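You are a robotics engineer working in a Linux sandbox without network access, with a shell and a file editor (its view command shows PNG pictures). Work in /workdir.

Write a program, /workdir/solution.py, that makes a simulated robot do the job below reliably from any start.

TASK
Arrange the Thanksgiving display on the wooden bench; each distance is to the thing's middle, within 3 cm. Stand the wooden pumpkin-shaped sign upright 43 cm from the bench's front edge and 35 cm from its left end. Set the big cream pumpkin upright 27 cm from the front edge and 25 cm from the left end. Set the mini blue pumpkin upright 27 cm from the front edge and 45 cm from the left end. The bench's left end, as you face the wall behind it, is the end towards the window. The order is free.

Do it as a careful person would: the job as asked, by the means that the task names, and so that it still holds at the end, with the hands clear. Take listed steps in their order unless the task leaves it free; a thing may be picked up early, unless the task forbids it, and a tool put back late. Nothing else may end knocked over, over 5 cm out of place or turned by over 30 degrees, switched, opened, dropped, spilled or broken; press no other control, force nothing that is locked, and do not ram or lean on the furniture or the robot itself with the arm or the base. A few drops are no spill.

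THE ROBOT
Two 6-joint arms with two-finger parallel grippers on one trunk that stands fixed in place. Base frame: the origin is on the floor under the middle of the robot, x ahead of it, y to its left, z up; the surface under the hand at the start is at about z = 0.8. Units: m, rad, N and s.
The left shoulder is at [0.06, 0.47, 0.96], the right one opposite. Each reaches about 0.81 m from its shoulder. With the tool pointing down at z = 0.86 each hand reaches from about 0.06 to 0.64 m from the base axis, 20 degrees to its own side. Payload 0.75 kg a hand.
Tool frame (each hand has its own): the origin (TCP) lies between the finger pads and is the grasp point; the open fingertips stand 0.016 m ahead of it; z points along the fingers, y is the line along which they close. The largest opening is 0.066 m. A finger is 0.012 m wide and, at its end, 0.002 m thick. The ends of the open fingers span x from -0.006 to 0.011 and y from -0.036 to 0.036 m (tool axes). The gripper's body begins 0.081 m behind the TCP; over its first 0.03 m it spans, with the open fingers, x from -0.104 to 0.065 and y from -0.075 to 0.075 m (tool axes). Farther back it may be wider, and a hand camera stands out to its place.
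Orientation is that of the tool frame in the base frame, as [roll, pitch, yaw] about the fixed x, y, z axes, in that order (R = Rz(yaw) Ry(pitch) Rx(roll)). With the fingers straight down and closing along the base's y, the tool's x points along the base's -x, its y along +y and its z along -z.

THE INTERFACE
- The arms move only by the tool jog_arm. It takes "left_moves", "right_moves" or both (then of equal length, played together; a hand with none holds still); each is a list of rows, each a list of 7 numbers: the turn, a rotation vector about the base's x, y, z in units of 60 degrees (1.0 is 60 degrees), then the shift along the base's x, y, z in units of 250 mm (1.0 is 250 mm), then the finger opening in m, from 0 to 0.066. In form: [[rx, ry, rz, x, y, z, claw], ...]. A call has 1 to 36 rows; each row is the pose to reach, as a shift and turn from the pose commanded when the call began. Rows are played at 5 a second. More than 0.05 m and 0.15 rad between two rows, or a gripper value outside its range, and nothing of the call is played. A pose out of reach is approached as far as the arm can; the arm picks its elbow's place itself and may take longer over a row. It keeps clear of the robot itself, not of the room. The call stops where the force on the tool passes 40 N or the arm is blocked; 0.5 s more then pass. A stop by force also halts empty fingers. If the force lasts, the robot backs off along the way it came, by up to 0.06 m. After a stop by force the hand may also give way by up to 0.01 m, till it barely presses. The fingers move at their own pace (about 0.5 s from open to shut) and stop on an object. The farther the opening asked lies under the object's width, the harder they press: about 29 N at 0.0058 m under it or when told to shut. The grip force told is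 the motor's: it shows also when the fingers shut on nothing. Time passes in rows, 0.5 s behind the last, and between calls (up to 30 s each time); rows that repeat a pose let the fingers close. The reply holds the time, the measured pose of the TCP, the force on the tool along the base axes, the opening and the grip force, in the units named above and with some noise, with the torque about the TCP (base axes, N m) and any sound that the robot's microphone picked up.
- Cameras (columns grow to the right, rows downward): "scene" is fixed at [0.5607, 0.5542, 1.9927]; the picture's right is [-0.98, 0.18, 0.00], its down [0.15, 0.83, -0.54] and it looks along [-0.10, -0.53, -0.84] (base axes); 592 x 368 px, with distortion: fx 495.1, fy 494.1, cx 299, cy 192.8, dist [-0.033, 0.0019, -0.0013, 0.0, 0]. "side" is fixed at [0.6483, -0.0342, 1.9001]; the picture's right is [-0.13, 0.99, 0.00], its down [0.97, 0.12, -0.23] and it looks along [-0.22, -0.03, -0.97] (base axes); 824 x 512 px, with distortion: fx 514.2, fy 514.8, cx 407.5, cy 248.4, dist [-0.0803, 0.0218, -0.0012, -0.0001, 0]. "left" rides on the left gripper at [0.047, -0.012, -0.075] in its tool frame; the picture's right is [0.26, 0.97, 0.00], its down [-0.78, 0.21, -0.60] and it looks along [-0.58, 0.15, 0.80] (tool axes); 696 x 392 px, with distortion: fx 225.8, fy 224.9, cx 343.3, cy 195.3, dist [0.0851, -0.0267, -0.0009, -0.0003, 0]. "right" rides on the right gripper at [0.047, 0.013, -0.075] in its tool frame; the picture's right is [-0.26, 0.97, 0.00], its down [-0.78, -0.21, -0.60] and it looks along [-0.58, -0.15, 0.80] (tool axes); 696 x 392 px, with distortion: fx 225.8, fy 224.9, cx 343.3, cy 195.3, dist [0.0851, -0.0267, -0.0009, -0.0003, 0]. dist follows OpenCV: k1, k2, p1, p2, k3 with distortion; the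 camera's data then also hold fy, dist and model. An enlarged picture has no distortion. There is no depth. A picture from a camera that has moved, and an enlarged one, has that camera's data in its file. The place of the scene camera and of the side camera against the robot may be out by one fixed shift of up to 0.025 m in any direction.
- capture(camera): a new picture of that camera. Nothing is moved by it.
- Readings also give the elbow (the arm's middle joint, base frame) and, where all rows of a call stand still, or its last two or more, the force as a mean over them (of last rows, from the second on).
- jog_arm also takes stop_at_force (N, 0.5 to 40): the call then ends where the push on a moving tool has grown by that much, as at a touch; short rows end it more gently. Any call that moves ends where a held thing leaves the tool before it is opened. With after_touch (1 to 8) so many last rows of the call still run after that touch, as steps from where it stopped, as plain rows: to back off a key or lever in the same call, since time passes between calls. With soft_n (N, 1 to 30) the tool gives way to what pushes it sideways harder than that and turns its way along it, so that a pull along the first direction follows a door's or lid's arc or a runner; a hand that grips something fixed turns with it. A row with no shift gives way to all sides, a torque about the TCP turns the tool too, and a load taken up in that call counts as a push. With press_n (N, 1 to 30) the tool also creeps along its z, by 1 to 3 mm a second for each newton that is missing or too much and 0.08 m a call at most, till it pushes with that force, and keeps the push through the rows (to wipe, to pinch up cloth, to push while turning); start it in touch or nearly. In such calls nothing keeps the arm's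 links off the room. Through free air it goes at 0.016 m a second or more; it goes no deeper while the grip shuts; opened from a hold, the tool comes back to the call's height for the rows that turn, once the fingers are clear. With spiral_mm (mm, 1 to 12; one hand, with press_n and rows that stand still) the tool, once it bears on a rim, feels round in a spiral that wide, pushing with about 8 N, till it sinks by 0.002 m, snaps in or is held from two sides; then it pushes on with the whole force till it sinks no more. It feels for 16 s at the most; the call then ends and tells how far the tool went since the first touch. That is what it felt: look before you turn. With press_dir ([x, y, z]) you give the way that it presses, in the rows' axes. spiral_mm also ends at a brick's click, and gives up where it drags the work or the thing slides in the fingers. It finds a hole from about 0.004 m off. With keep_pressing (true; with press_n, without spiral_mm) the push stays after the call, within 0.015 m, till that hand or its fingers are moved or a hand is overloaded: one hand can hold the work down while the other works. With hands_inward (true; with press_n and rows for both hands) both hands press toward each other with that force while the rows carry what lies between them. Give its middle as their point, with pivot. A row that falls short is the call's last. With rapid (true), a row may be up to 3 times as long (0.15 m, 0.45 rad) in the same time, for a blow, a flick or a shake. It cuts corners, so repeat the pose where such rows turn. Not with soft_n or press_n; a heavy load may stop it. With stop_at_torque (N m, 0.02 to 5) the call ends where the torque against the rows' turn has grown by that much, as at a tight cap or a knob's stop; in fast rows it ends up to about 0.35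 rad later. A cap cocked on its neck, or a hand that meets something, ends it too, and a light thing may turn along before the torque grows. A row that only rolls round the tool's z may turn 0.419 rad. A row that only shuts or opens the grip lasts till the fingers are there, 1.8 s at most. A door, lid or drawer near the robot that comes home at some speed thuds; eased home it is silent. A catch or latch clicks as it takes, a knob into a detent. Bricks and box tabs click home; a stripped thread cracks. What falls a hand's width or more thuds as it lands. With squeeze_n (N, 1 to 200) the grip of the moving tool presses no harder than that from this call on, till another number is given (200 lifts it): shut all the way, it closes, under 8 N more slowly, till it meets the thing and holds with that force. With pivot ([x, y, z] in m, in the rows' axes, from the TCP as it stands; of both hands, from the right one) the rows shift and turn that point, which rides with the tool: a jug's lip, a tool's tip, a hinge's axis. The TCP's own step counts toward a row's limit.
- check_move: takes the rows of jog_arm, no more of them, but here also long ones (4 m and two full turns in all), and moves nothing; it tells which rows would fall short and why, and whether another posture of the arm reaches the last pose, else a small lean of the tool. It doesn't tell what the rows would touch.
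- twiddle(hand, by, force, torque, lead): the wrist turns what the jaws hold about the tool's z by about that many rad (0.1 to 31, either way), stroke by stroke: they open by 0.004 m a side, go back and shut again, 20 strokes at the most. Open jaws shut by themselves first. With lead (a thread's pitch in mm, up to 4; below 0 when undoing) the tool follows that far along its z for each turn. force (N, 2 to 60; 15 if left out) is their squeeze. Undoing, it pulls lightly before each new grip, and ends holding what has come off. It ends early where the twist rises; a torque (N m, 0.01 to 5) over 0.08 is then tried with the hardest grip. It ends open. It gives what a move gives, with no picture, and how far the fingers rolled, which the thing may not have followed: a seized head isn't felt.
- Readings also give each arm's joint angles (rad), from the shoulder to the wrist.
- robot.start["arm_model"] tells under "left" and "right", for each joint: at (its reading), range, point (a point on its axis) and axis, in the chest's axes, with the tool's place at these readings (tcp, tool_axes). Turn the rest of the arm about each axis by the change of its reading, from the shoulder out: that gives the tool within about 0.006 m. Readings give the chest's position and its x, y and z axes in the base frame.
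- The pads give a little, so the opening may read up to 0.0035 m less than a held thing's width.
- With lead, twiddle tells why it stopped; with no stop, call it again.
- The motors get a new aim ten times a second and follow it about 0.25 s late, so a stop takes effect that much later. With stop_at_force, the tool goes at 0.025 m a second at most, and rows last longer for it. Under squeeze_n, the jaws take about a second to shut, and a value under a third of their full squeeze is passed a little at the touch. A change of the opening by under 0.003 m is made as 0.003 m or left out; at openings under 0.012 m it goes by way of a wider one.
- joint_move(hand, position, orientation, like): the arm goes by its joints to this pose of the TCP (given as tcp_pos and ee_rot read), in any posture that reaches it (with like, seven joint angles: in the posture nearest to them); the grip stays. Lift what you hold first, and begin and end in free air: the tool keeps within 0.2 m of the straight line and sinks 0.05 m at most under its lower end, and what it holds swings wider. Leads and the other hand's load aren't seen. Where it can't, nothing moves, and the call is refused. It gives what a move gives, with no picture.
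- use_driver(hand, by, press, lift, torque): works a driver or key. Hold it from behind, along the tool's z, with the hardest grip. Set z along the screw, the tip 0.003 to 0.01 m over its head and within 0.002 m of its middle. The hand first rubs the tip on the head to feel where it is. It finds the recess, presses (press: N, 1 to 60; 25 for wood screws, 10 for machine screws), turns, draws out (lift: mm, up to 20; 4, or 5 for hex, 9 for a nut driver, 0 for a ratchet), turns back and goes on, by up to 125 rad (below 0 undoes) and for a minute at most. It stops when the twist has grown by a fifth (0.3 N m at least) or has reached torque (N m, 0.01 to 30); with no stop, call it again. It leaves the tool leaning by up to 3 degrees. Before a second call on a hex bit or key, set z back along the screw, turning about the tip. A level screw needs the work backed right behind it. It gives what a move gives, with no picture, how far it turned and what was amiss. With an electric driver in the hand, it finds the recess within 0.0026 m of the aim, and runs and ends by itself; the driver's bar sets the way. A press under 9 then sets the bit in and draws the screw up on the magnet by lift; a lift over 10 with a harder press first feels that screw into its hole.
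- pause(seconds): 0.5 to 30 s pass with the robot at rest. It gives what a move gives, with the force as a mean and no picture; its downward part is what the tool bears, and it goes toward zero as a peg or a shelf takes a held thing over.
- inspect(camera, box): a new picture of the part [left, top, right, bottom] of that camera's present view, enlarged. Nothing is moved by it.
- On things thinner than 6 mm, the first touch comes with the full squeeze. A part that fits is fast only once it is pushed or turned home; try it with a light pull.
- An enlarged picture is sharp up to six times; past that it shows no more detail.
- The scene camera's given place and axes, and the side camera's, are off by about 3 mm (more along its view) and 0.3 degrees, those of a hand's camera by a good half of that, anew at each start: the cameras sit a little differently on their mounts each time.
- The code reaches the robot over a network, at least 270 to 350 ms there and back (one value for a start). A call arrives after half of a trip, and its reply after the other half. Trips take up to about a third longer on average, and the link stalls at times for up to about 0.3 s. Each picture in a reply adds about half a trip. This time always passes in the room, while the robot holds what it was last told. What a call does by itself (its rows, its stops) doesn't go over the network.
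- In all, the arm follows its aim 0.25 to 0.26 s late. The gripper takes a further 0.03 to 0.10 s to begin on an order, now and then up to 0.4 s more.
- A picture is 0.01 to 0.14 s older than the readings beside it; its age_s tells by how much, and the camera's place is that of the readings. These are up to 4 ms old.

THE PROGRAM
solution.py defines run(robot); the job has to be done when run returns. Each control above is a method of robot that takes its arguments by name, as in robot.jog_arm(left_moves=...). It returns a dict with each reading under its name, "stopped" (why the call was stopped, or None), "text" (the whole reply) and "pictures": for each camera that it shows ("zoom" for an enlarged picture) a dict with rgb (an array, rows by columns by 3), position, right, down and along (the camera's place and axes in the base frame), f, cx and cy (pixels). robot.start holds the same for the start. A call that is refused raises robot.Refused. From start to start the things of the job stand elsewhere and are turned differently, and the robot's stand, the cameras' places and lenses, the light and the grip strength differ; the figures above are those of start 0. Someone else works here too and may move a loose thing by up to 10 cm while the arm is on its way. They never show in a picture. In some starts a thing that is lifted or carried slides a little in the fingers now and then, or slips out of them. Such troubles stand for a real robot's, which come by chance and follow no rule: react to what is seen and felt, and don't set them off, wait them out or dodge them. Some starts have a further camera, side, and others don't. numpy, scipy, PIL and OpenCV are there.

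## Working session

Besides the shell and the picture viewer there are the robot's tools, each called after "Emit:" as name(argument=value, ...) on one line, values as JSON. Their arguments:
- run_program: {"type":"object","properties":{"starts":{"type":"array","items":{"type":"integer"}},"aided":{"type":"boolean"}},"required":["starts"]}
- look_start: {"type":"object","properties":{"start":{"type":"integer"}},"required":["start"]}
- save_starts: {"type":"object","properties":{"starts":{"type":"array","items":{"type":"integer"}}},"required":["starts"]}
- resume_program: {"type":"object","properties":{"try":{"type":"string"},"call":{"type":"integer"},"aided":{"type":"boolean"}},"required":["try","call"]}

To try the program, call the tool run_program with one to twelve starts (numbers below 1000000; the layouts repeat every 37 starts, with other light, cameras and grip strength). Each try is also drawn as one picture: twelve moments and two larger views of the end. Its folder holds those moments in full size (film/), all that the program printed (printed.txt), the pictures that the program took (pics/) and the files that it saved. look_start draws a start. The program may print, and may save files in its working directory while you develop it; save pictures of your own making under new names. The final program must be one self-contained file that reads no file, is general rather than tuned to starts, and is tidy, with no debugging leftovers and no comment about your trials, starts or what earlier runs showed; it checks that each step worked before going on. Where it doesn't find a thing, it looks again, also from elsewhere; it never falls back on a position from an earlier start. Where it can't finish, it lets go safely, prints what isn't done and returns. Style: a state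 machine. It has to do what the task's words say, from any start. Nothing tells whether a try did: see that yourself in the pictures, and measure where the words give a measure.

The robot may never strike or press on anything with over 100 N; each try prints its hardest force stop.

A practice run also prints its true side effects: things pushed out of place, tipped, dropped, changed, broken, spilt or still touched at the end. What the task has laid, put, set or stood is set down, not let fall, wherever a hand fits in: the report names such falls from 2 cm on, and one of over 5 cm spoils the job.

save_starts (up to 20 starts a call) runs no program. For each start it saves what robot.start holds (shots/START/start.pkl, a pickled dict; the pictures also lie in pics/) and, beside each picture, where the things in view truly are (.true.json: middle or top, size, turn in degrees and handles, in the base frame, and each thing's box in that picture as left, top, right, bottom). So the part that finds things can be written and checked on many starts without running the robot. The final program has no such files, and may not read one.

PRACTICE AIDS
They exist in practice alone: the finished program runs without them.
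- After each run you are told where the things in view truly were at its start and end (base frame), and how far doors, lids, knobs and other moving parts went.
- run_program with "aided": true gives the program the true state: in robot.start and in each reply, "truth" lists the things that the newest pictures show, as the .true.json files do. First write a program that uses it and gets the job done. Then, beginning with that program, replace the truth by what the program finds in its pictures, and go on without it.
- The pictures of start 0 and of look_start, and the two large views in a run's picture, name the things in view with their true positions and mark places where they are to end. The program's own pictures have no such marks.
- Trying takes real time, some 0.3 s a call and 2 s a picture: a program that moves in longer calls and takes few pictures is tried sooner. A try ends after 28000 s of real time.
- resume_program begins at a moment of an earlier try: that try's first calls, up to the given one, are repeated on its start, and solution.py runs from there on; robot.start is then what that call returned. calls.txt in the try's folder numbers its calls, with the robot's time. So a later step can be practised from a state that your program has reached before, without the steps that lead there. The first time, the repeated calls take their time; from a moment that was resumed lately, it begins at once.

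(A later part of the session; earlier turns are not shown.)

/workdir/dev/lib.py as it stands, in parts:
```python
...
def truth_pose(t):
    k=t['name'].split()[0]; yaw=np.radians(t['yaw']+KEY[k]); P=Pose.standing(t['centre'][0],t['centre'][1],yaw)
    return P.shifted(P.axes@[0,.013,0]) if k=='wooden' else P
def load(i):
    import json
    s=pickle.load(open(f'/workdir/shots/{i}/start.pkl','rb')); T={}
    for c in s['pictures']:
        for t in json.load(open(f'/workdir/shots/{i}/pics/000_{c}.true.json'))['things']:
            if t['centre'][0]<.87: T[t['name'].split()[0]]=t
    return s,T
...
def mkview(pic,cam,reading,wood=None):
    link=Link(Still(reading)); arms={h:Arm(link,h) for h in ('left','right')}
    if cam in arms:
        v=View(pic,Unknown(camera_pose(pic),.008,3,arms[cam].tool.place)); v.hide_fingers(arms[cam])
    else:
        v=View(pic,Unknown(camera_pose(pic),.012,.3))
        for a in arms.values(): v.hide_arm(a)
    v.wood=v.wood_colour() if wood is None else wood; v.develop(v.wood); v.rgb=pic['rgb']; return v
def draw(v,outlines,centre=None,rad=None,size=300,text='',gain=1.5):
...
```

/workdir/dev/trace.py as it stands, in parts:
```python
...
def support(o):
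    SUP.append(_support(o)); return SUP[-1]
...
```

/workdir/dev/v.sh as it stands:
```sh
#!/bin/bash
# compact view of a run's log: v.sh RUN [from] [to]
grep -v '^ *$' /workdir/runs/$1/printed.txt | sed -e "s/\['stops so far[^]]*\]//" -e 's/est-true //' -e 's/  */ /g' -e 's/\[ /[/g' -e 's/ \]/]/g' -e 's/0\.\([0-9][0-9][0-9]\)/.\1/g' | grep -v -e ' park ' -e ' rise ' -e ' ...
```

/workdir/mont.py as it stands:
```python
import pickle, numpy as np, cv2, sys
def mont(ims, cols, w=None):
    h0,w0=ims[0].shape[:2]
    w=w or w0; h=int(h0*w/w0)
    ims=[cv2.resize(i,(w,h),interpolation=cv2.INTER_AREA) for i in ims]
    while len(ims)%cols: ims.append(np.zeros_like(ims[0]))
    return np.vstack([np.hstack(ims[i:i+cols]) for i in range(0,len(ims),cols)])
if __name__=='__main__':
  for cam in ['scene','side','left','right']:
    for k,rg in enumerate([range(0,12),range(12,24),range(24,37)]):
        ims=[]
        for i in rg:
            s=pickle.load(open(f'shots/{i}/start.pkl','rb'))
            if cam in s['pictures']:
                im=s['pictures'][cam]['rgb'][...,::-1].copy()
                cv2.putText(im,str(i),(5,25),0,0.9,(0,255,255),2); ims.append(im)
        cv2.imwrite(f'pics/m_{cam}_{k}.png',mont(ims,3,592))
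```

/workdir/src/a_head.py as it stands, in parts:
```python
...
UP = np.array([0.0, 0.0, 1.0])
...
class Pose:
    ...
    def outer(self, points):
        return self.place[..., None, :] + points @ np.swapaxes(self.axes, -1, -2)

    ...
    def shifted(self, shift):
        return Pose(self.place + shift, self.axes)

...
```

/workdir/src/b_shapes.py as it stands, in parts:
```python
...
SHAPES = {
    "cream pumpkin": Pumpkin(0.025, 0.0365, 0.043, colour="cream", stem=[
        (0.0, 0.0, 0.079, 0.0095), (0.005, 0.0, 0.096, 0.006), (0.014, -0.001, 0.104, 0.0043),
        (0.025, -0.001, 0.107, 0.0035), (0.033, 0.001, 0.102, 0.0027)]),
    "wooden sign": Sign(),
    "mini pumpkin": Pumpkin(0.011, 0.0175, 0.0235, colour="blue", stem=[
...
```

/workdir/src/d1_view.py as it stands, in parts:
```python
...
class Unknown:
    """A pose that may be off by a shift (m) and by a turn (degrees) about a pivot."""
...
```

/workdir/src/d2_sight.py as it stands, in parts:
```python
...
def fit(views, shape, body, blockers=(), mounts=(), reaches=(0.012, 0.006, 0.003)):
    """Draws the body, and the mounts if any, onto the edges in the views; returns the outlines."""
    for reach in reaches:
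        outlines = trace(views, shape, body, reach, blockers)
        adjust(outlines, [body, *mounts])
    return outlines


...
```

```bash
cd /workdir; dev/v.sh 011_start1 | grep -v -e ' carry ' -e ' approach ' -e study | sed -n '1,200p' | awk 'NR<12 || 1' | cut -c1-150 | head -130
```

```text
1 pic left [cream [.321 0.02 .856] y-36 t0] [mini [0.34 -.174 0.83] y137 t0] [wooden [.637 -.164 .922] y0 t1]
3 4s survey R [.298 -.559 1.099] w66.0 F4 Fz2 
4 6s survey L [.315 .162 1.059] w66.0 F1 Fz-0 
5 8s survey L [.241 0.2 1.122] w66.0 F8 Fz6 
7 12s survey L [.362 .149 1.116] w66.0 F13 Fz7 
9 19s survey L [.296 .559 1.102] w66.0 F1 Fz-1 
 survey True (array([.202, .469]), np.float64(-0.3)) 0.47
 look True c [1 0 0] yaw -54 | w [3 0 0] yaw 0 | m [1 -1 0] yaw -167
PLAN cream pumpkin left final=True pitch 63 az -126>-116 rel -180 D .505 to [.471 .217] yaw 64
 ahead True 0.52 E [-7 -7 -4] [-0.2 -5.6 -1.4] [2 0 0] yaw 20 z 0/0 tilt 0/0 off [6.7 0.3 82.7]
24 50s align L [.341 .055 .948] w43.7 F9 Fz1 [cream [.288 -.049 .856] y-38 t0]
 ahead False 0.16 E [1 5 -12] [-5.7 -1.8 0.3] [35 69 0] yaw 15 z 0/0 tilt 0/0 off [-16.6 -3.4 48.9]
26 55s withdraw L [.359 .095 1.037] w43.7 F9 Fz2 
 look True c [0 0 0] yaw 2 | w [3 0 0] yaw 0 | m [1 -1 0] yaw -167
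PLAN cream pumpkin left final=True pitch 63 az -119>-114 rel -170 D .529 to [.471 .217] yaw 56
 ahead True 0.55 E [-3 -29 -8] [5.8 -2.1 0.6] [2 2 0] yaw 6 z 0/0 tilt 0/0 off [21.8 -13.8 69.6]
41 93s align L [.304 .015 .951] w43.7 F6 Fz-4 
 ahead True 0.43 E [-5 -27 0] [7.2 -4.6 -1.1] [2 2 0] yaw 12 z 0/0 tilt 0/0 off [2.5 5.5 57.4]
43 96s align L [.303 -.002 .924] w43.7 F4 Fz-1 
 ahead True 0.36 E [-6 -31 1] [9.1 -4.8 -2.] [2 2 0] yaw 18 z -0/0 tilt 0/0 off [6.3 -2.8 24.6]
45 100s align L [.296 -.011 .901] w43.7 F6 Fz-0 
 ahead True 0.32 E [-3 -31 2] [9.7 -4. -2.9] [2 2 0] yaw 12 z -0/0 tilt 0/0 off [2.1 -0.7 1.]
47 103s take L [.297 -0.01 .901] w3.4 F1 Fz0 [cream [.278 -.046 .857] y-33 t2]
48 106s release L [.297 -.009 0.9] w43.7 F5 Fz-1 [cream [.279 -.046 .856] y-31 t0]
49 111s withdraw L [.309 .043 .981] w43.7 F6 Fz-1 
PLAN cream pumpkin left final=True pitch 63 az -112>-102 rel -170 D .511 to [.471 .217] yaw 68
 ahead True 0.54 E [-2 -31 -10] [5.5 -1.6 1.2] [2 3 0] yaw 2 z 0/0 tilt 0/0 off [23.5 -11.7 67.7]
64 150s align L [.294 0.02 .952] w43.7 F3 Fz-2 
 ahead True 0.47 E [-5 -33 2] [9.6 -4.8 -2.5] [2 3 0] yaw 6 z -0/0 tilt 0/0 off [9. 2.5 57.2]
66 154s align L [.292 .012 .921] w43.7 F4 Fz-0 
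 ahead True 0.36 E [-4 -36 2] [10.9 -4.4 -3.4] [2 3 0] yaw 1 z -0/0 tilt 0/0 off [2.6 -0.9 25.2]
68 157s align L [.288 -.001 .899] w43.7 F8 Fz1 
 ahead True 0.34 E [-5 -38 0] [11. -4.3 -2.1] [2 3 0] yaw 2 z 0/0 tilt 0/0 off [0.7 0. -3.7]
70 160s take L [.288 .001 0.9] w43.7 F4 Fz-2 
71 162s take L [.288 .001 0.9] w0.0 F4 Fz-3 
72 166s release L [.288 .001 .901] w44.2 F2 Fz-1 
73 170s withdraw L [.306 .057 0.98] w44.2 F5 Fz-4 
PLAN cream pumpkin left final=True pitch 63 az -112>-102 rel -170 D .511 to [.471 .217] yaw 68
 ahead True 0.56 E [-2 -32 -8] [6.1 -2. 1.] [2 3 0] yaw 2 z 0/0 tilt 0/0 off [24.9 -9.2 69.3]
88 209s align L [.296 .021 .951] w44.2 F4 Fz-1 
 ahead True 0.46 E [-4 -33 3] [9.6 -4.7 -2.8] [2 3 0] yaw 6 z -0/0 tilt 0/0 off [6.8 0.3 58.7]
90 212s align L [.292 0.01 .918] w44.2 F12 Fz-0 
 ahead True 0.34 E [-4 -35 3] [10.8 -4.3 -2.8] [2 3 0] yaw 1 z -0/0 tilt 0/0 off [2. -0.6 22.7]
92 216s align L [.285 -.002 0.9] w44.2 F7 Fz-1 
93 218s align L [.288 -0. .899] w44.2 F14 Fz-2 
 ahead True 0.31 E [-5 -37 1] [10.6 -4.4 -2.6] [2 3 0] yaw 3 z -0/0 tilt 0/0 off [-0.4 0.6 -1.7]
95 221s take L [0.29 -.001 0.9] w1.2 F3 Fz0 [cream [.273 -.042 .856] y-20 t1]
96 225s release L [0.29 -.001 0.9] w44.4 F1 Fz0 
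97 229s withdraw L [.307 .053 .978] w44.4 F4 Fz-0 
PLAN cream pumpkin left final=True pitch 63 az -111>-111 rel -180 D .503 to [.471 .217] yaw 69
 ahead True 0.53 E [-7 -13 -6] [-0.1 -4.7 0.5] [1 1 0] yaw 5 z 0/0 tilt 0/0 off [9.3 -0.1 79.1]
112 270s align L [.291 .003 0.95] w44.4 F13 Fz-6 
 ahead True 0.54 E [-6 -13 -6] [-0.1 -4.6 -0.1] [1 1 0] yaw 7 z 0/0 tilt 0/0 off [-1.6 1.3 50.2]
114 273s align L [.286 -.011 .929] w44.4 F2 Fz-1 
 ahead True 0.51 E [-7 -14 -5] [0.3 -5.1 -0.8] [1 1 0] yaw 7 z 0/0 tilt 0/0 off [2.3 0.4 25.4]
116 276s align L [.283 -0.02 .907] w44.4 F5 Fz-1 
 ahead True 0.48 E [-6 -13 -4] [0.2 -5.2 -2.1] [1 1 0] yaw 6 z 0/0 tilt 0/0 off [-0.3 -0.5 2.2]
118 280s take L [.283 -.019 .906] w7.3 F9 Fz1 [cream [.275 -.047 .858] y-13 t3]
119 282s lift L [.282 -.018 0.91] w7.3 F10 Fz-4 [cream [.274 -.045 .861] y-13 t2]
 load 0.42 0.51 E [-6 -13 -9] [0.2 -5.3 -2.1] [1 0 -6] yaw -1 z -1/5 tilt 1/2 grip [15 3 102]
123 285s lift L [.282 -.013 .923] w7.3 F8 Fz-5 [cream [.274 -.041 .875] y-13 t2]
 load 0.42 0.50 E [-6 -11 -8] [0.2 -5.3 -2.1] [1 0 -6] yaw -1 z 13/19 tilt 0/2 grip [16 3 102]
 load 0.38 0.54 E [-5 -10 -10] [0.2 -5.3 -2.1] [2 -1 -5] yaw -2 z 15/20 tilt 1/3 grip [16 3 102]
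 load 0.39 0.57 E [-4 -8 -10] [0.2 -5.3 -2.1] [2 0 -4] yaw -2 z 14/18 tilt 0/2 grip [16 4 101]
 load 0.40 0.58 E [-4 -7 -8] [0.2 -5.3 -2.1] [2 -1 -1] yaw -1 z 17/18 tilt 0/2 grip [16 4 101]
 load 0.40 0.58 E [-4 -7 -8] [0.2 -5.3 -2.1] [3 -2 0] yaw -2 z 16/16 tilt 0/2 grip [16 4 101]
 load 0.45 0.57 E [-4 -5 -9] [0.3 -5.3 -2.1] [3 -1 0] yaw -2 z 14/14 tilt 0/2 grip [16 4 101]
 load 0.43 0.57 E [-4 -5 -10] [0.3 -5.4 -2.1] [3 -2 -2] yaw -2 z 6/8 tilt 0/1 grip [16 4 101]
151 317s set_down L [.476 .238 .911] w7.3 F4 Fz-3 [cream [.467 .218 .858] y-20 t1]
152 319s set_down L [.481 .238 0.91] w7.3 F13 Fz4 [cream [0.47 .218 .856] y-20 t0]
153 321s set_down L [0.48 .239 0.91] w7.3 F24 Fz10 
 load 0.44 0.57 E [-5 -6 -9] [0.4 -5.4 -2.1] [2 -1 -1] yaw -2 z -1/0 tilt 1/0 grip [16 2 101]
157 324s set_down L [.478 .239 0.91] w7.1 F5 Fz-2 
158 328s release L [.476 .239 .911] w44.4 F11 Fz-3 
159 332s withdraw L [.497 .278 .998] w44.4 F9 Fz-4 
PLAN wooden sign right final=False pitch 32 az 20>20 rel 20 D .518 to [.422 0.] yaw 0
 ahead True 0.53 E [0 14 16] [1.5 4. 2.2] [3 -1 0] yaw -0 z 0/0 tilt 0/1 off [16.5 -15.4 96.7]
174 366s align R [.588 -.175 1.03] w55.9 F2 Fz-2 
 ahead True 0.47 E [4 18 7] [0.1 1.5 1.2] [2 -1 0] yaw -1 z 0/0 tilt 0/1 off [-4.4 -4. 40.1]
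176 368s align R [.603 -.176 1.031] w55.9 F1 Fz0 
 ahead True 0.54 E [-4 16 4] [2.7 -1.9 0.3] [3 -1 0] yaw -0 z 0/0 tilt 0/1 off [-6.3 -0.1 33.7]
178 372s align R [.635 -.168 1.017] w55.9 F13 Fz-4 
 ahead True 0.57 E [-1 13 6] [1.4 -0.1 3.8] [3 -1 0] yaw 3 z 0/0 tilt 0/1 off [1.6 3. -1.7]
180 375s take R [.632 -.165 1.013] w55.9 F8 Fz-3 
181 377s take R [.631 -.168 1.017] w55.9 F4 Fz-3 
182 380s take R [.631 -.167 1.017] w21.9 F3 Fz1 
183 383s lift R [0.63 -.167 1.021] w21.9 F5 Fz-5 [wooden [.634 -.166 .925] y0 t2]
 load 0.50 0.60 E [-1 11 5] [1. 1.8 1.8] [3 -1 -1] yaw 2 z 3/3 tilt 2/2 grip [-10 1 223]
187 387s lift R [.631 -.162 1.032] w21.9 F8 Fz-7 [wooden [.638 -.165 .937] y1 t1]
 load 0.53 0.66 E [-3 13 5] [-2.4 0.2 -0.6] [2 -1 -1] yaw 1 z 14/16 tilt 1/1 grip [-11 2 223]
 load 0.52 0.64 E [-7 15 3] [-3.1 0.6 0.5] [1 0 -1] yaw 1 z 3/4 tilt 0/2 grip [-12 3 223]
 load 0.53 0.65 E [-8 16 3] [-4.6 1.5 0.5] [1 -1 0] yaw 0 z 18/18 tilt 0/2 grip [-12 3 223]
 load 0.49 0.62 E [-9 17 3] [-5.7 2.5 0.5] [1 0 0] yaw 0 z 13/13 tilt 1/2 grip [-12 4 223]
 load 0.53 0.59 E [-11 17 4] [-4.8 2.9 1.8] [-1 0 0] yaw 0 z 21/21 tilt 1/2 grip [-11 3 224]
 load 0.56 0.59 E [-11 16 3] [-1.1 2.4 4.5] [0 0 0] yaw 0 z 8/8 tilt 0/2 grip [-13 3 224]
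211 414s set_down R [.421 -.013 1.023] w21.9 F7 Fz-3 [wooden [.423 -.012 .924] y0 t2]
212 416s set_down R [.422 -.012 1.023] w21.9 F5 Fz-2 
213 418s set_down R [.421 -.013 1.022] w21.9 F3 Fz-1 
 load 0.52 0.60 E [-12 15 3] [-0.4 2.5 5.] [0 0 0] yaw 1 z 1/1 tilt 1/1 grip [-12 2 224]
217 421s set_down R [.421 -.013 1.022] w21.9 F3 Fz-1 
218 424s release R [.422 -.014 1.023] w55.9 F2 Fz-2 [wooden [0.42 -.012 .922] y0 t1]
219 428s withdraw R [.349 -.029 1.084] w55.9 F3 Fz-1 
PLAN wooden sign left final=True pitch 32 az -32>-22 rel -33 D .526 to [.628 .125] yaw 10
 ahead True 0.45 E [1 -15 9] [-3.6 -2. -0.8] [2 2 0] yaw 0 z 0/0 tilt 0/1 off [18.1 10.9 89.5]
234 462s align L [.374 .035 1.041] w56.3 F8 Fz-4 
 ahead True 0.53 E [-4 -15 8] [-3.1 -2.9 -0.4] [3 2 0] yaw 1 z 0/0 tilt 0/1 off [-5. 1.9 52.7]
236 465s align L [.397 .025 1.029] w56.3 F8 Fz-3 
 ahead True 0.56 E [-4 -14 8] [-2.7 -3. -1.4] [3 2 0] yaw 1 z 0/0 tilt 0/1 off [-1.2 1. 26.]
238 468s align L [.418 .017 1.015] w56.3 F8 Fz1 
 ahead True 0.64 E [-3 -15 7] [-2.8 -3.2 -1.3] [3 2 0] yaw 0 z 0/0 tilt 0/1 off [0.8 0.2 -1.6]
240 472s take L [.417 .017 1.015] w22.3 F4 Fz0 
241 474s lift L [.417 .018 1.018] w22.3 F7 Fz-4 [wooden [.419 -.011 .925] y1 t1]
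 load 0.70 0.42 E [2 -22 8] [-0.1 -2.2 0.7] [3 0 1] yaw 1 z 4/3 tilt 3/1 grip [-7 -3 222]
245 478s lift L [.415 .019 1.022] w22.3 F11 Fz-7 [wooden [0.42 -.013 .929] y-2 t1]
 load 0.72 0.39 E [3 -26 16] [2.2 -1.1 2.6] [2 2 9] yaw 4 z 16/7 tilt 3/1 grip [-6 -4 222]
249 482s lift L [.415 .028 1.021] w22.3 F14 Fz-6 [wooden [.419 -.011 .929] y-3 t4]
 load 0.68 0.32 E [8 -28 20] [4.7 0.8 2.3] [5 3 14] yaw 4 z 20/6 tilt 5/4 grip [-7 -3 221]
253 486s lift L [.406 .027 1.022] w22.3 F9 Fz-4 [wooden [0.41 -.012 .929] y-4 t5]
254 pic left [wooden [.408 -.011 .928] y-4 t4]
 load 0.67 0.33 E [13 -28 24] [5.4 4.6 1.4] [7 5 18] yaw 4 z 26/6 tilt 8/3 grip [-9 -2 221]
 load 0.60 0.29 E [13 -28 24] [5.4 4.6 1.4] [10 6 18] yaw 4 z 21/2 tilt 6/3 grip [-7 -2 223]
 load 0.57 0.35 E [5 -8 41] [1.3 5. -0.4] [7 15 34] yaw 3 z 37/3 tilt 6/5 grip [-11 0 225]
 load 0.51 0.40 E [3 -1 49] [-0.8 3.1 -1.8] [3 21 45] yaw -1 z 48/3 tilt 6/6 grip [-9 -1 227]
270 506s set_down L [.583 .101 1.029] w21.6 F13 Fz2 
271 509s set_down L [.583 0.1 1.029] w21.6 F7 Fz5 
 load 0.40 0.41 E [-1 4 57] [-2.6 2.9 -1.6] [1 22 55] yaw -0 z 58/3 tilt 8/7 grip [-11 -2 229]
275 513s set_down L [.583 .099 1.029] w21.6 F11 Fz7 
 load 0.42 0.42 E [1 3 57] [-1.2 1. -2.3] [2 22 54] yaw -0 z 57/3 tilt 8/6 grip [-11 -1 231]
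279 516s set_down L [.583 .098 1.029] w21.6 F11 Fz10 
 load 0.45 0.43 E [0 2 56] [-0.4 0. -2.3] [2 22 54] yaw -1 z 57/3 tilt 8/6 grip [-12 -3 229]
```

```bash
cd /workdir; cat > dev/t5.py <<'EOF'
from lib import *
# draws logged pictures with the true outline:  t5.py RUN n n n ...
L=pickle.load(open(f'/workdir/runs/{sys.argv[1]}/log.pkl','rb'))
ns=[int(a) for a in sys.argv[2:]]
ims=[]; W={}
for e in L:
    if e['cam'] not in W: W[e['cam']]=mkview(e['pic'],e['cam'],e['last']).wood
    if e['n'] in ns:
        v=mkview(e['pic'],e['cam'],e['last'],W[e['cam']])
        k=e['thing'].split()[0]; sh=SHAPES[e['thing']]; t=e['truth'][k]; P=truth_pose(t).shifted((t['centre'][2]-{'cream':.856,'mini':.830,'wooden':.922}[k])*UP)
        b=Unknown(P,0.012,2); ol=fit([v],sh,b,reaches=(.02,.012,.006,.003,.002))
        hand=e['cam'] in('left','right')
        ims.append(draw(v,ol,*((None,None) if hand else (P.outer(sh.middle[None])[0],sh.extent*1.3)),size=696 if hand else 392,text=f"{e['n']} {e['tag']} {e['cam']} {support(ol):.2f}"))
        print(e['n'],np.round(b.error[:3]*1e3),np.degrees(b.error[3:]))
rows=[[]]
for im in ims:
    if sum(i.shape[1] for i in rows[-1])+im.shape[1]>1600: rows.append([])
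    rows[-1].append(im[:391])
rows=[np.hstack(r) for r in rows]; w=max(r.shape[1] for r in rows)
cv2.imwrite('/workdir/pics/z.png',np.vstack([np.pad(r,((0,0),(0,w-r.shape[1]),(0,0))) for r in rows]))
EOF
python3 dev/t5.py 011_start1 63 65 67 69 242 243 244
```

```text
63 [-1. 19. 12.] [-4.8  0.8  0.8]
65 [-2. 13.  5.] [-0.2  2.8 -0.2]
67 [ 1. 10.  2.] [-4.8  1.3  4.1]
69 [ 1. 11.  2.] [-2.3  3.6 -0.1]
242 [-19.  -6.   2.] [-0.1 -1.9 -1. ]
243 [ 3.  6. -9.] [ 0.5 -0.8 -0.2]
244 [ 2. 25.  5.] [ 5.7  1.1 -0.1]
```

View /workdir/pics/z.png

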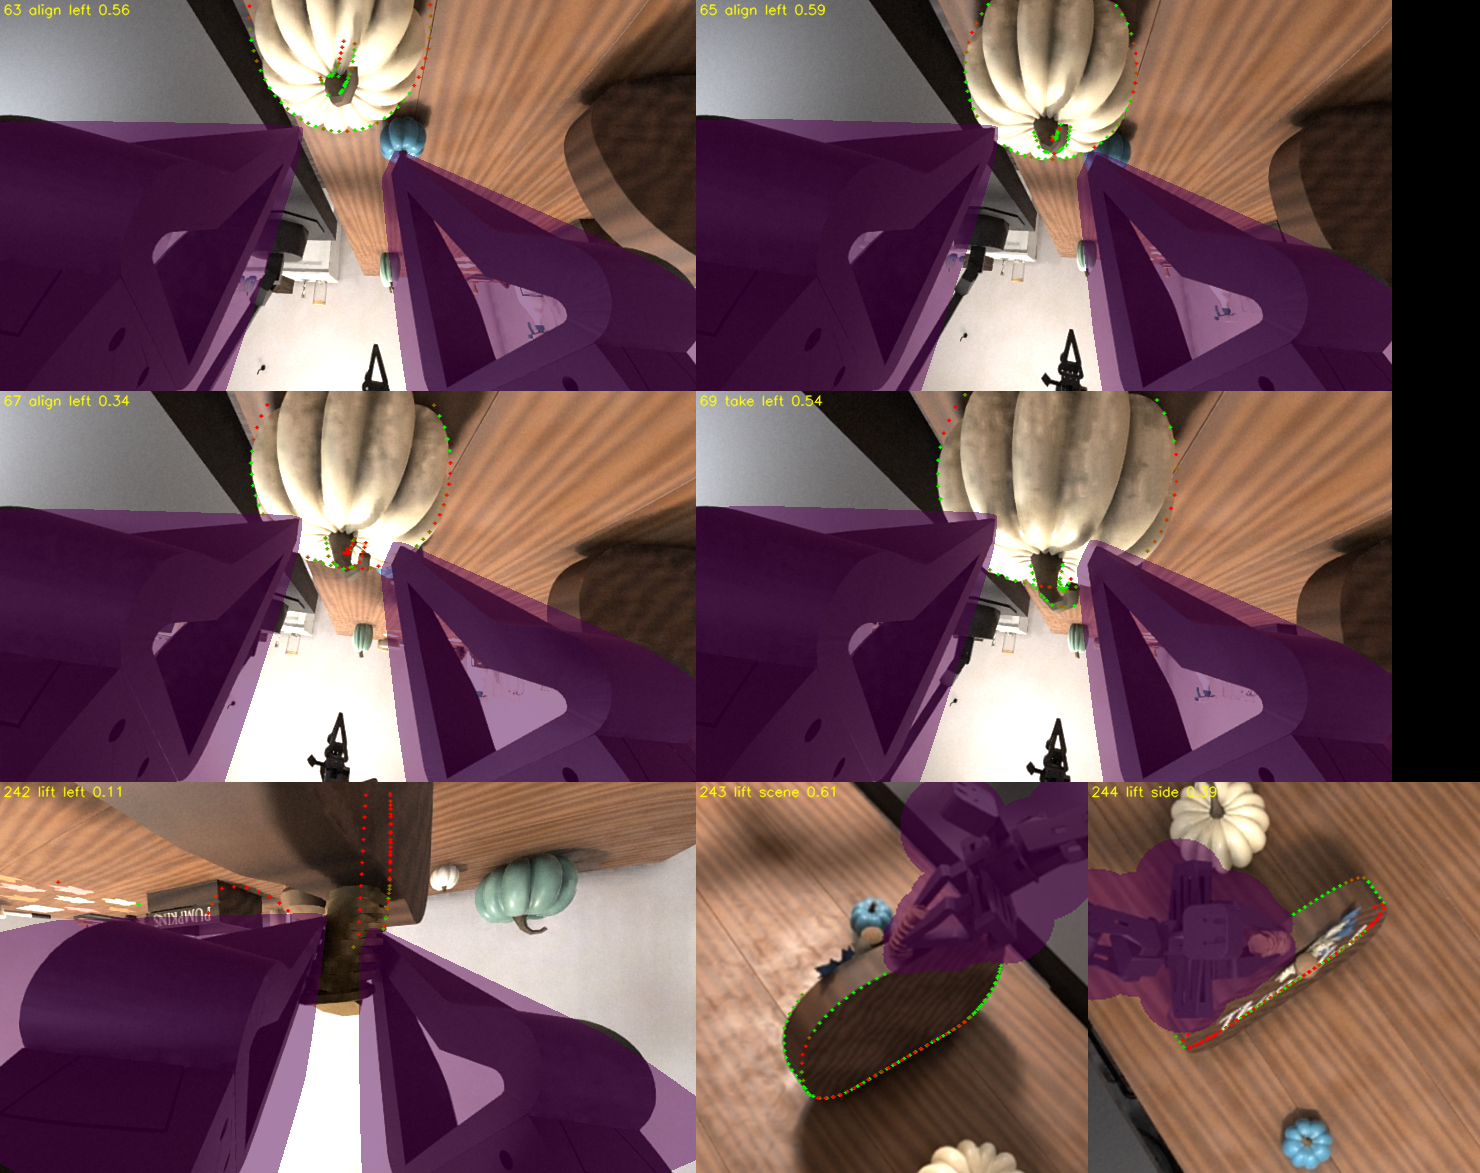

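```bash
cd /workdir; cat > dev/t6.py <<'EOF'
from lib import *
L=pickle.load(open(f'/workdir/runs/{sys.argv[1]}/log.pkl','rb'))
chs=sys.argv[2].split(','); ns=[int(a) for a in sys.argv[3:]]
ims=[]; W={}
for e in L:
    if e['cam'] not in W: W[e['cam']]=mkview(e['pic'],e['cam'],e['last']).wood
    if e['n'] in ns:
        v=mkview(e['pic'],e['cam'],e['last'],W[e['cam']])
        row=[v.rgb[:260,170:530,::-1]]
        for c in chs:
            ch=v.channels[c] if c in v.channels else (v.colour-v.wood)[...,int(c)]*(4 if c!='2' else 1)
            ch=ch*255 if ch.min()>=0 and ch.max()<=1 else 110+ch*70
            row.append(np.dstack([np.clip(ch,0,255)]*3).astype(np.uint8)[:260,170:530])
        ims.append(np.hstack(row))
print(e['truth']['cream'])
cv2.imwrite('/workdir/pics/z.png',np.vstack(ims))
EOF
python3 dev/t6.py 011_start1 "cream,cream edge,0,1" 63 69 111
```

```text
{'name': 'cream pumpkin', 'centre': [0.47, 0.219, 0.856], 'size': [0.126, 0.125, 0.112], 'yaw': -19.0, 'tilt': 0, 'foot_top_z': [0.8, 0.912]}
```

View /workdir/pics/z.png

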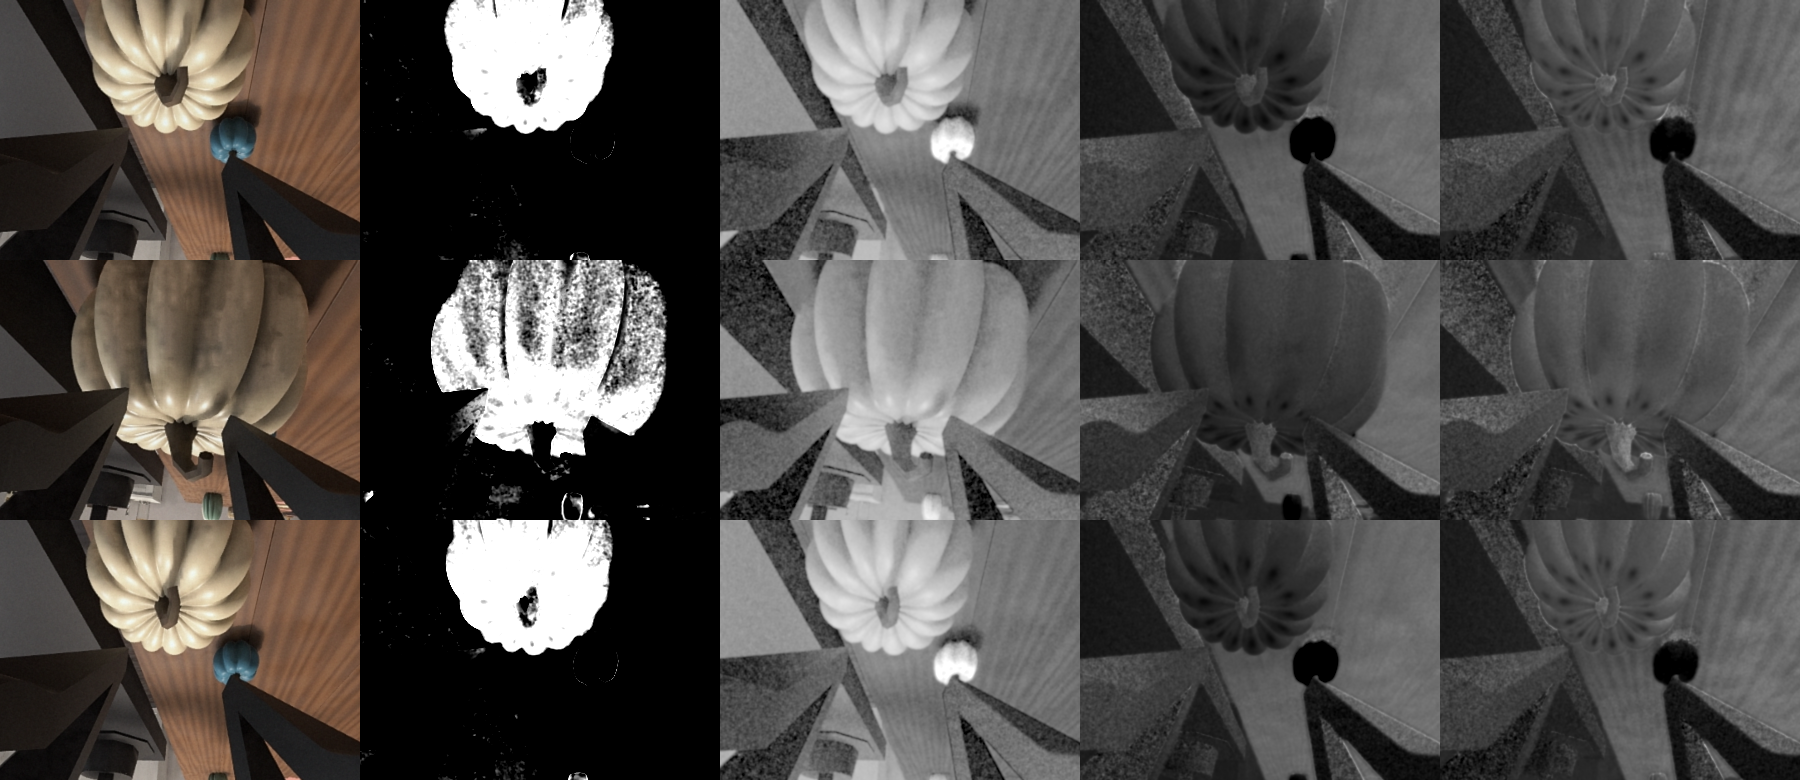

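```bash
cd /workdir; cat > dev/t7.py <<'EOF'
from lib import *
ims=[]
for run in sys.argv[2:]:
    L=pickle.load(open(f'/workdir/runs/{run}/log.pkl','rb')); W={}; c=0
    for e in L:
        if e['cam'] not in W: W[e['cam']]=mkview(e['pic'],e['cam'],e['last']).wood
        if e['zoom'] and e['pic']['f']<2300 and c<4:
            c+=1
            v=mkview(e['pic'],e['cam'],e['last'],W[e['cam']]); h,w=v.rgb.shape[:2]
            row=[np.clip(v.rgb[...,::-1]*1.4,0,255).astype(np.uint8)]
            for k in sys.argv[1].split(','):
                ch=v.channels[k] if k in v.channels else (v.colour-v.wood)[...,int(k)]*(5 if k!='2' else 1.5)
                row.append(np.dstack([np.clip(140+ch*70,0,255)]*3).astype(np.uint8))
            ims.append(np.hstack([cv2.resize(r,(260,260),interpolation=cv2.INTER_AREA) for r in row])); print(e['n'],e['cam'],w,h,e['pic']['f'])
if len(ims)%2: ims.append(ims[0]*0)
cv2.imwrite('/workdir/pics/z.png',np.vstack([np.hstack(ims[i:i+2]) for i in range(0,len(ims),2)]))
EOF
python3 dev/t7.py 0,2 011_start1 011_start3 011_start4
```

```text
14 scene 592 373 1916.2
31 scene 592 373 2022.7
54 scene 592 373 2000.5
78 scene 592 373 2000.5
14 scene 592 373 1821.8
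46 scene 592 373 1784.5
69 scene 592 373 1767.2
93 scene 592 373 1767.2
197 scene 592 373 1480.6
198 side 824 511 1411.3
```

View /workdir/pics/z.png

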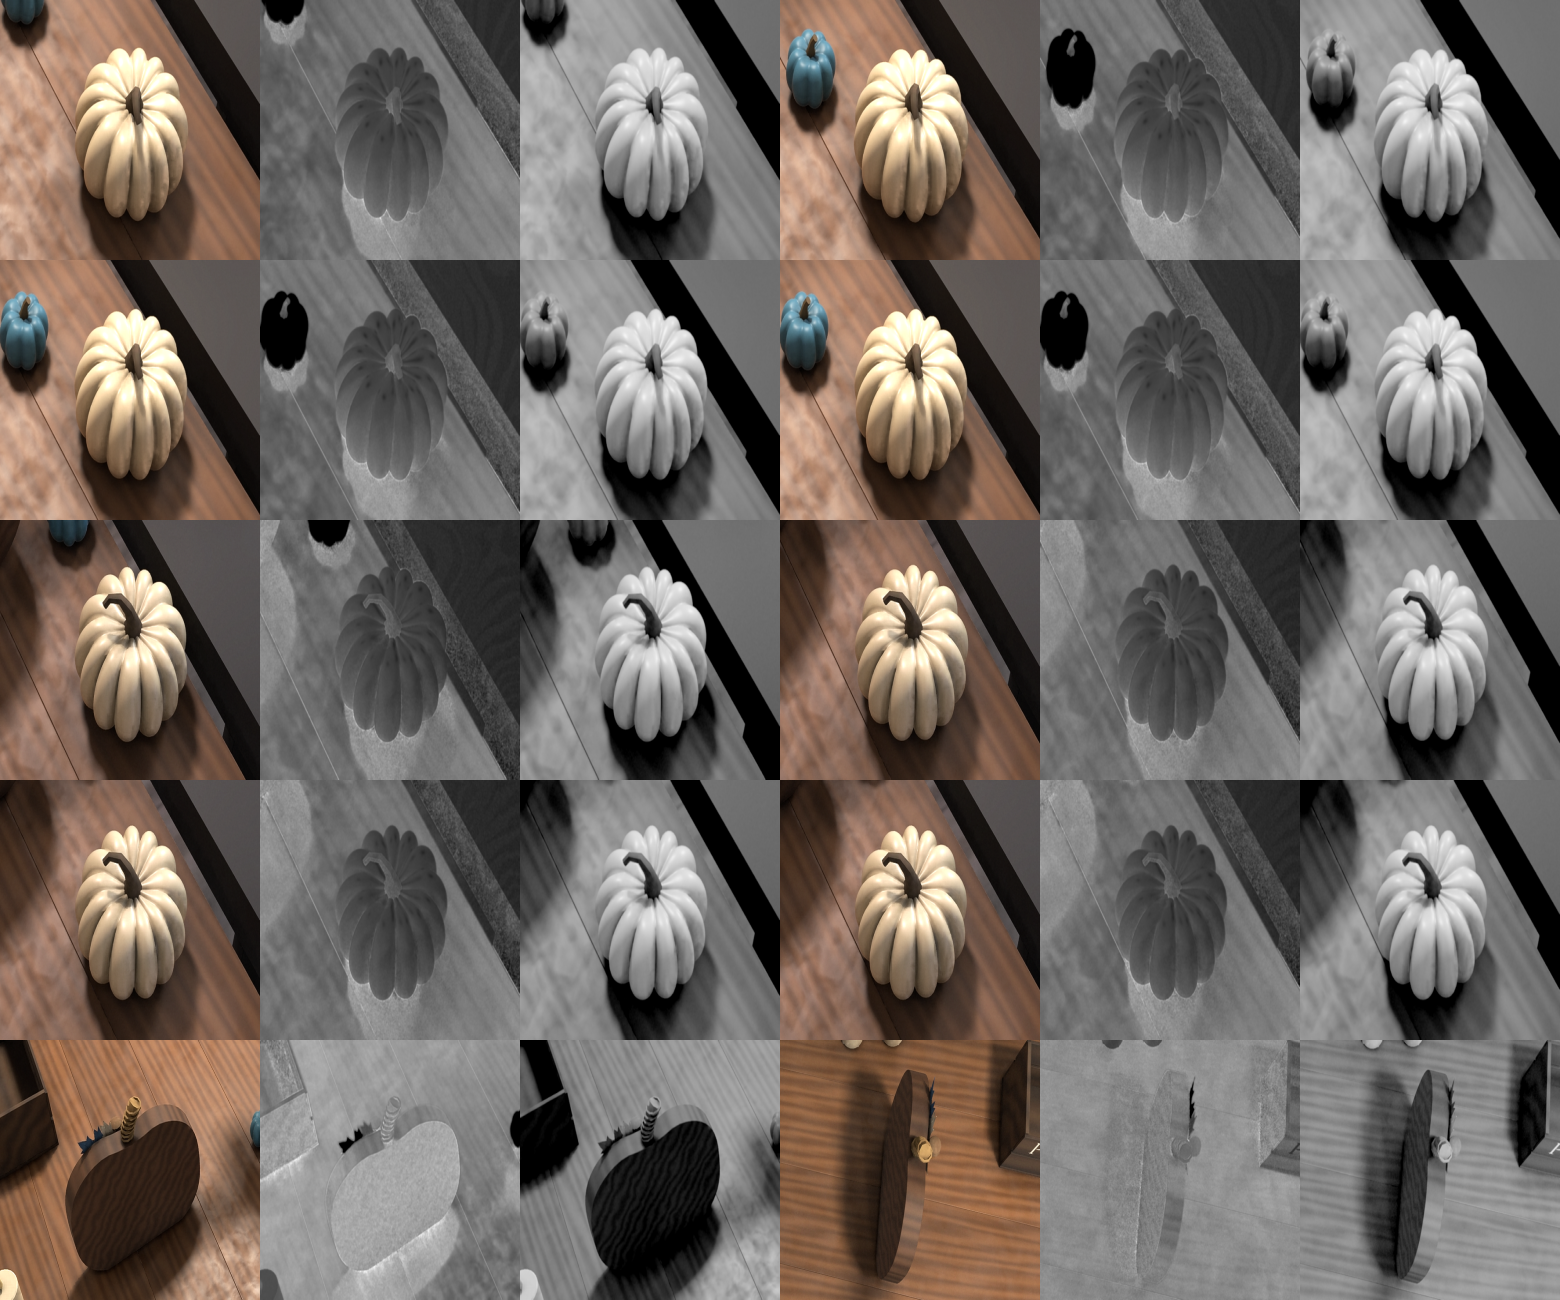

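```bash
cd /workdir; for r in 011_start1 011_start2 011_start3; do echo == $r; dev/v.sh $r | grep -n -B3 -A1 -i -E 'force|stopp|block' | cut -c1-200 | head -24; done; dev/v.sh 011_start3 | grep -E 'PLAN|ahead| take ' | head -40
```

```text
== 011_start1
163- load 0.57 0.35 E [5 -8 41] [1.3 5. -0.4] [7 15 34] yaw 3 z 37/3 tilt 6/5 grip [-11 0 225]
164-265 500s carry L [.557 .094 1.026] w21.9 F17 Fz15 [wooden [.563 .051 .925] y8 t6]
165- load 0.51 0.40 E [3 -1 49] [-0.8 3.1 -1.8] [3 21 45] yaw -1 z 48/3 tilt 6/6 grip [-9 -1 227]
166:269 504s carry L [.584 0.1 1.029] w21.8 F20 Fz0 stopped in row 7 (left hand): the force on the tool passed its limit at 40 N (the readings are from after the stop); the c
167-270 506s set_down L [.583 .101 1.029] w21.6 F13 Fz2 
--
205- load 0.38 0.34 E [4 2 40] [-8.2 7.2 0.3] [13 20 44] yaw -1 z 43/0 tilt 2/0 grip [-15 1 223]
206-336 604s carry L [.613 .125 1.031] w22.3 F33 Fz32 [wooden [.622 .097 .921] y15 t1]
207- load 0.40 0.35 E [-1 -3 47] [-9.5 8. 8.5] [10 21 52] yaw 5 z 52/-1 tilt 3/1 grip [-19 3 226]
208:340 607s carry L [.614 .124 1.032] w22.4 F5 Fz-1 stopped in row 7 (left hand): the force on the tool passed its limit at 40 N (the readings are from after the stop); the 
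209-341 609s set_down L [.614 .126 1.032] w22.6 F7 Fz6 
== 011_start2
40- load 0.57 0.48 E [-3 -2 -4] [0.3 -0.6 2.4] [-8 -3 -1] yaw 3 z 10/11 tilt 0/1 grip [-6 0 105]
41-62 121s carry L [.423 .068 .925] w10.8 F13 Fz-3 [cream [.431 .066 .871] y-119 t1]
42- load 0.57 0.45 E [-5 -3 -5] [0.2 -0.5 2.4] [-8 -4 -1] yaw 3 z 14/15 tilt 0/1 grip [-6 0 106]
43:66 127s carry L [.459 .126 .925] w0.9 F0 Fz-0 stopped in row 13 (left hand): the held thing left the tool; the commanded pose is now the measured one ['stopped in row 13 
44-67 130s release L [.459 .126 .925] w43.8 F1 Fz-0 
--
69- load 0.61 0.46 E [-16 5 4] [-1.2 -0.9 1.8] [-13 -4 1] yaw 1 z 10/9 tilt 1/1 grip [-13 1 226]
70-110 203s carry R [0.62 .014 1.036] w21.6 F24 Fz-9 [wooden [.635 .018 .934] y34 t0]
71- load 0.62 0.48 E [-15 5 2] [-1.3 -0.7 1.5] [-13 -3 -1] yaw 0 z 12/13 tilt 0/0 grip [-13 0 225]
72:114 206s carry R [.619 .016 1.024] w21.6 F3 Fz-2 stopped in row 6 (right hand): the force on the tool passed its limit at 40 N (the readings are from after the stop); the
73-115 209s set_down R [0.62 .014 1.024] w21.6 F5 Fz1 
== 011_start3
23- load 0.46 0.48 E [5 -10 2] [-1.8 0.1 -0.6] [9 -2 -1] yaw 11 z 2/3 tilt 1/1 grip [-1 2 100]
24-35 66s lift L [.264 -.049 .909] w18.5 F10 Fz-6 [cream [.261 -.058 .867] y-130 t0]
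25- load 0.46 0.48 E [5 -10 2] [-1.9 0.1 -0.6] [9 -3 0] yaw 11 z 11/11 tilt 0/0 grip [-2 1 100]
26:39 71s carry L [.313 -.011 .921] w0.0 F7 Fz3 stopped in row 10 (left hand): the held thing left the tool; the commanded pose is now the measured one ['stopped in row 10 (
27-40 74s release L [.312 -.011 .921] w44.1 F1 Fz-1 
--
39- ahead True 0.53 E [6 -11 3] [-1.3 -0. -0.9] [8 -2 0] yaw 4 z -0/0 tilt 0/0 off [0.7 0.2 25.5]
40-60 121s align L [.295 -.019 .899] w44.1 F2 Fz-0 
41- ahead True 0.45 E [6 -11 3] [-1.6 0. -0.4] [8 -2 0] yaw 10 z -0/0 tilt 0/0 off [-0.4 -1.3 1.]
42:62 125s take L [.294 -.019 .902] w0.0 F9 Fz-3 stopped in row 6 (left hand): the held thing left the tool; the commanded pose is now the measured one ['stopped in row 6 (l
43-63 129s release L [.295 -.019 .902] w44.1 F2 Fz-1 
--
55-83 176s align L [.298 -.024 .898] w44.1 F5 Fz0 
56- ahead True 0.46 E [5 -11 3] [-1.8 -0.3 0.3] [8 -3 0] yaw 10 z -0/0 tilt 0/0 off [-1.9 -0.4 0.4]
57-85 179s take L [.299 -.024 .898] w17.1 F4 Fz2 
58:86 181s lift L [.298 -.026 .905] w0.0 F8 Fz2 stopped in row 3 (left hand): the held thing left the tool; the commanded pose is now the measured one ['stopped in row 3 (le
59-87 185s release L [.297 -.026 .904] w44.1 F1 Fz-0 
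--
79- load 0.57 0.48 E [8 -10 0] [-2. -0. 0.8] [10 -5 -3] yaw 9 z 15/18 tilt 1/2 grip [-6 2 105]
80-122 252s carry L [.407 .053 .923] w10.9 F6 Fz-4 [cream [0.41 .042 .876] y-146 t2] [mini [.822 -0.03 0.83] y158 t0]
81- load 0.56 0.50 E [10 -10 -1] [-2. -0. 0.8] [10 -5 -4] yaw 9 z 17/21 tilt 1/2 grip [-6 1 105]
82:126 256s carry L [.417 .056 .927] w0.0 F1 Fz0 stopped in row 4 (left hand): the held thing left the tool; the commanded pose is now the measured one ['stopped in row 4 (l
83-127 260s release L [.417 .056 .927] w44.1 F2 Fz-1 
--
PLAN cream pumpkin left final=True pitch 63 az -41>-41 rel 0 D .506 to [.478 .066] yaw -41
 ahead True 0.63 E [9 -11 3] [-1.2 1.5 -0.8] [7 -2 0] yaw 6 z -0/0 tilt 0/0 off [12.7 2.1 85.3]
 ahead True 0.51 E [3 -11 1] [-1.8 -0.7 1.2] [8 -2 0] yaw 9 z -0/0 tilt 0/0 off [-4.9 2.9 51.5]
 ahead True 0.49 E [5 -11 2] [-1.5 0.3 -0.3] [8 -2 0] yaw 7 z -0/0 tilt 0/0 off [2. -0.3 26.5]
 ahead True 0.45 E [4 -10 2] [-1.8 0.2 -0.5] [8 -2 0] yaw 12 z -0/0 tilt 0/0 off [-1.4 -1.4 -0.6]
30 60s take L [.265 -.049 .898] w18.5 F3 Fz-0 
PLAN cream pumpkin left final=True pitch 63 az -48>-48 rel 0 D .504 to [.478 .066] yaw -48
 ahead True 0.59 E [10 -13 3] [-0.7 1.5 -0.8] [8 -2 0] yaw 6 z -0/0 tilt 0/0 off [16.5 0.6 85.6]
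 ahead True 0.49 E [5 -12 2] [-1.3 -0.3 0.1] [8 -2 0] yaw 2 z -0/0 tilt 0/0 off [-4.8 2.7 51.7]
 ahead True 0.53 E [6 -11 3] [-1.3 -0. -0.9] [8 -2 0] yaw 4 z -0/0 tilt 0/0 off [0.7 0.2 25.5]
 ahead True 0.45 E [6 -11 3] [-1.6 0. -0.4] [8 -2 0] yaw 10 z -0/0 tilt 0/0 off [-0.4 -1.3 1.]
62 125s take L [.294 -.019 .902] w0.0 F9 Fz-3 stopped in row 6 (left hand): the held thing left the tool; the commanded pose is now the measured one ['stopped in row 6 (l
PLAN cream pumpkin left final=True pitch 63 az -47>-47 rel 0 D .504 to [.478 .066] yaw -47
 ahead True 0.60 E [10 -13 3] [-0.8 1.2 -0.8] [8 -2 0] yaw 5 z -0/0 tilt 0/0 off [13.9 1.1 87.4]
 ahead True 0.50 E [5 -12 2] [-1.4 -0.7 1.] [8 -2 0] yaw 3 z -0/0 tilt 0/0 off [-4.8 2.4 50.7]
 ahead True 0.53 E [6 -12 3] [-1.2 0. -0.9] [8 -3 0] yaw 4 z -0/0 tilt 0/0 off [1.9 -0.8 25.4]
 ahead True 0.46 E [5 -11 3] [-1.8 -0.3 0.3] [8 -3 0] yaw 10 z -0/0 tilt 0/0 off [-1.9 -0.4 0.4]
85 179s take L [.299 -.024 .898] w17.1 F4 Fz2 
PLAN cream pumpkin left final=True pitch 63 az -46>-46 rel 0 D .504 to [.478 .066] yaw -46
 ahead True 0.58 E [8 -12 2] [-1.2 0.7 -0.7] [8 -2 0] yaw 3 z -0/0 tilt 0/0 off [13.1 1.9 86.1]
 ahead True 0.52 E [5 -12 2] [-1.3 -0.1 0.7] [9 -2 0] yaw 3 z -0/0 tilt 0/0 off [-3.4 2.2 49.8]
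 ahead True 0.50 E [6 -11 3] [-1.4 0.1 -0.] [9 -2 0] yaw 8 z -0/0 tilt 0/0 off [1.5 -1.1 27.5]
 ahead True 0.43 E [5 -10 3] [-1.9 -0. 0.7] [9 -2 0] yaw 12 z -0/0 tilt 0/0 off [-0.6 -1.1 0.2]
109 236s take L [.303 -0.03 .898] w18.2 F10 Fz2 
PLAN cream pumpkin left final=True pitch 63 az -55>-50 rel 0 D .505 to [.478 .066] yaw -50
 ahead True 0.64 E [12 -12 2] [-0.4 0.2 -0.4] [8 -3 0] yaw 5 z -0/0 tilt 0/0 off [13.8 -1.9 83.8]
 ahead True 0.55 E [10 -12 3] [-0.2 -0.2 0.8] [9 -3 0] yaw 4 z -0/0 tilt 0/0 off [-0.5 -0.6 50.5]
 ahead True 0.52 E [9 -11 3] [-0.9 -0.7 -0.1] [9 -3 0] yaw 3 z -0/0 tilt 0/0 off [-1.8 0.1 25.8]
 ahead True 0.46 E [9 -10 3] [-1.1 -0.9 -0.6] [9 -3 0] yaw 2 z -0/0 tilt 0/0 off [0.2 0.7 1.3]
149 307s take L [.407 .053 .903] w0.0 F5 Fz2 stopped in row 8 (left hand): the held thing left the tool; the commanded pose is now the measured one ['stopped in row 8 (le
PLAN cream pumpkin left final=True pitch 63 az -51>-46 rel 0 D .504 to [.478 .066] yaw -46
 ahead True 0.64 E [12 -12 2] [-0.7 0.4 -0.1] [8 -2 0] yaw 6 z -0/0 tilt 0/0 off [13.3 -0.1 85.1]
 ahead True 0.55 E [10 -13 3] [-0.2 -0. 1.4] [8 -2 0] yaw 5 z -0/0 tilt 0/0 off [-0.2 1.3 50.4]
 ahead True 0.52 E [9 -11 3] [-1. -0.5 0.1] [8 -3 0] yaw 3 z -0/0 tilt 0/0 off [-1.2 0.2 27.]
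 ahead True 0.50 E [9 -10 3] [-1. -0.7 -0.5] [8 -3 0] yaw 1 z -0/0 tilt 0/0 off [0.4 -0.9 0.1]
172 358s take L [0.41 .045 .899] w17.5 F1 Fz0 
PLAN cream pumpkin left final=True pitch 63 az -54>-49 rel 0 D .504 to [.478 .066] yaw -49
 ahead True 0.64 E [12 -12 2] [-0.4 0.3 -0.6] [8 -3 0] yaw 5 z -0/0 tilt 0/0 off [12.5 -3.8 84.2]
 ahead True 0.54 E [9 -12 2] [-0.6 -0.4 0.7] [9 -3 0] yaw 5 z -0/0 tilt 0/0 off [-1.5 2.3 52.]
 ahead True 0.54 E [9 -10 2] [-1.1 -0.6 -0.1] [9 -3 0] yaw 4 z -0/0 tilt 0/0 off [-1.3 -0.6 26.6]
```

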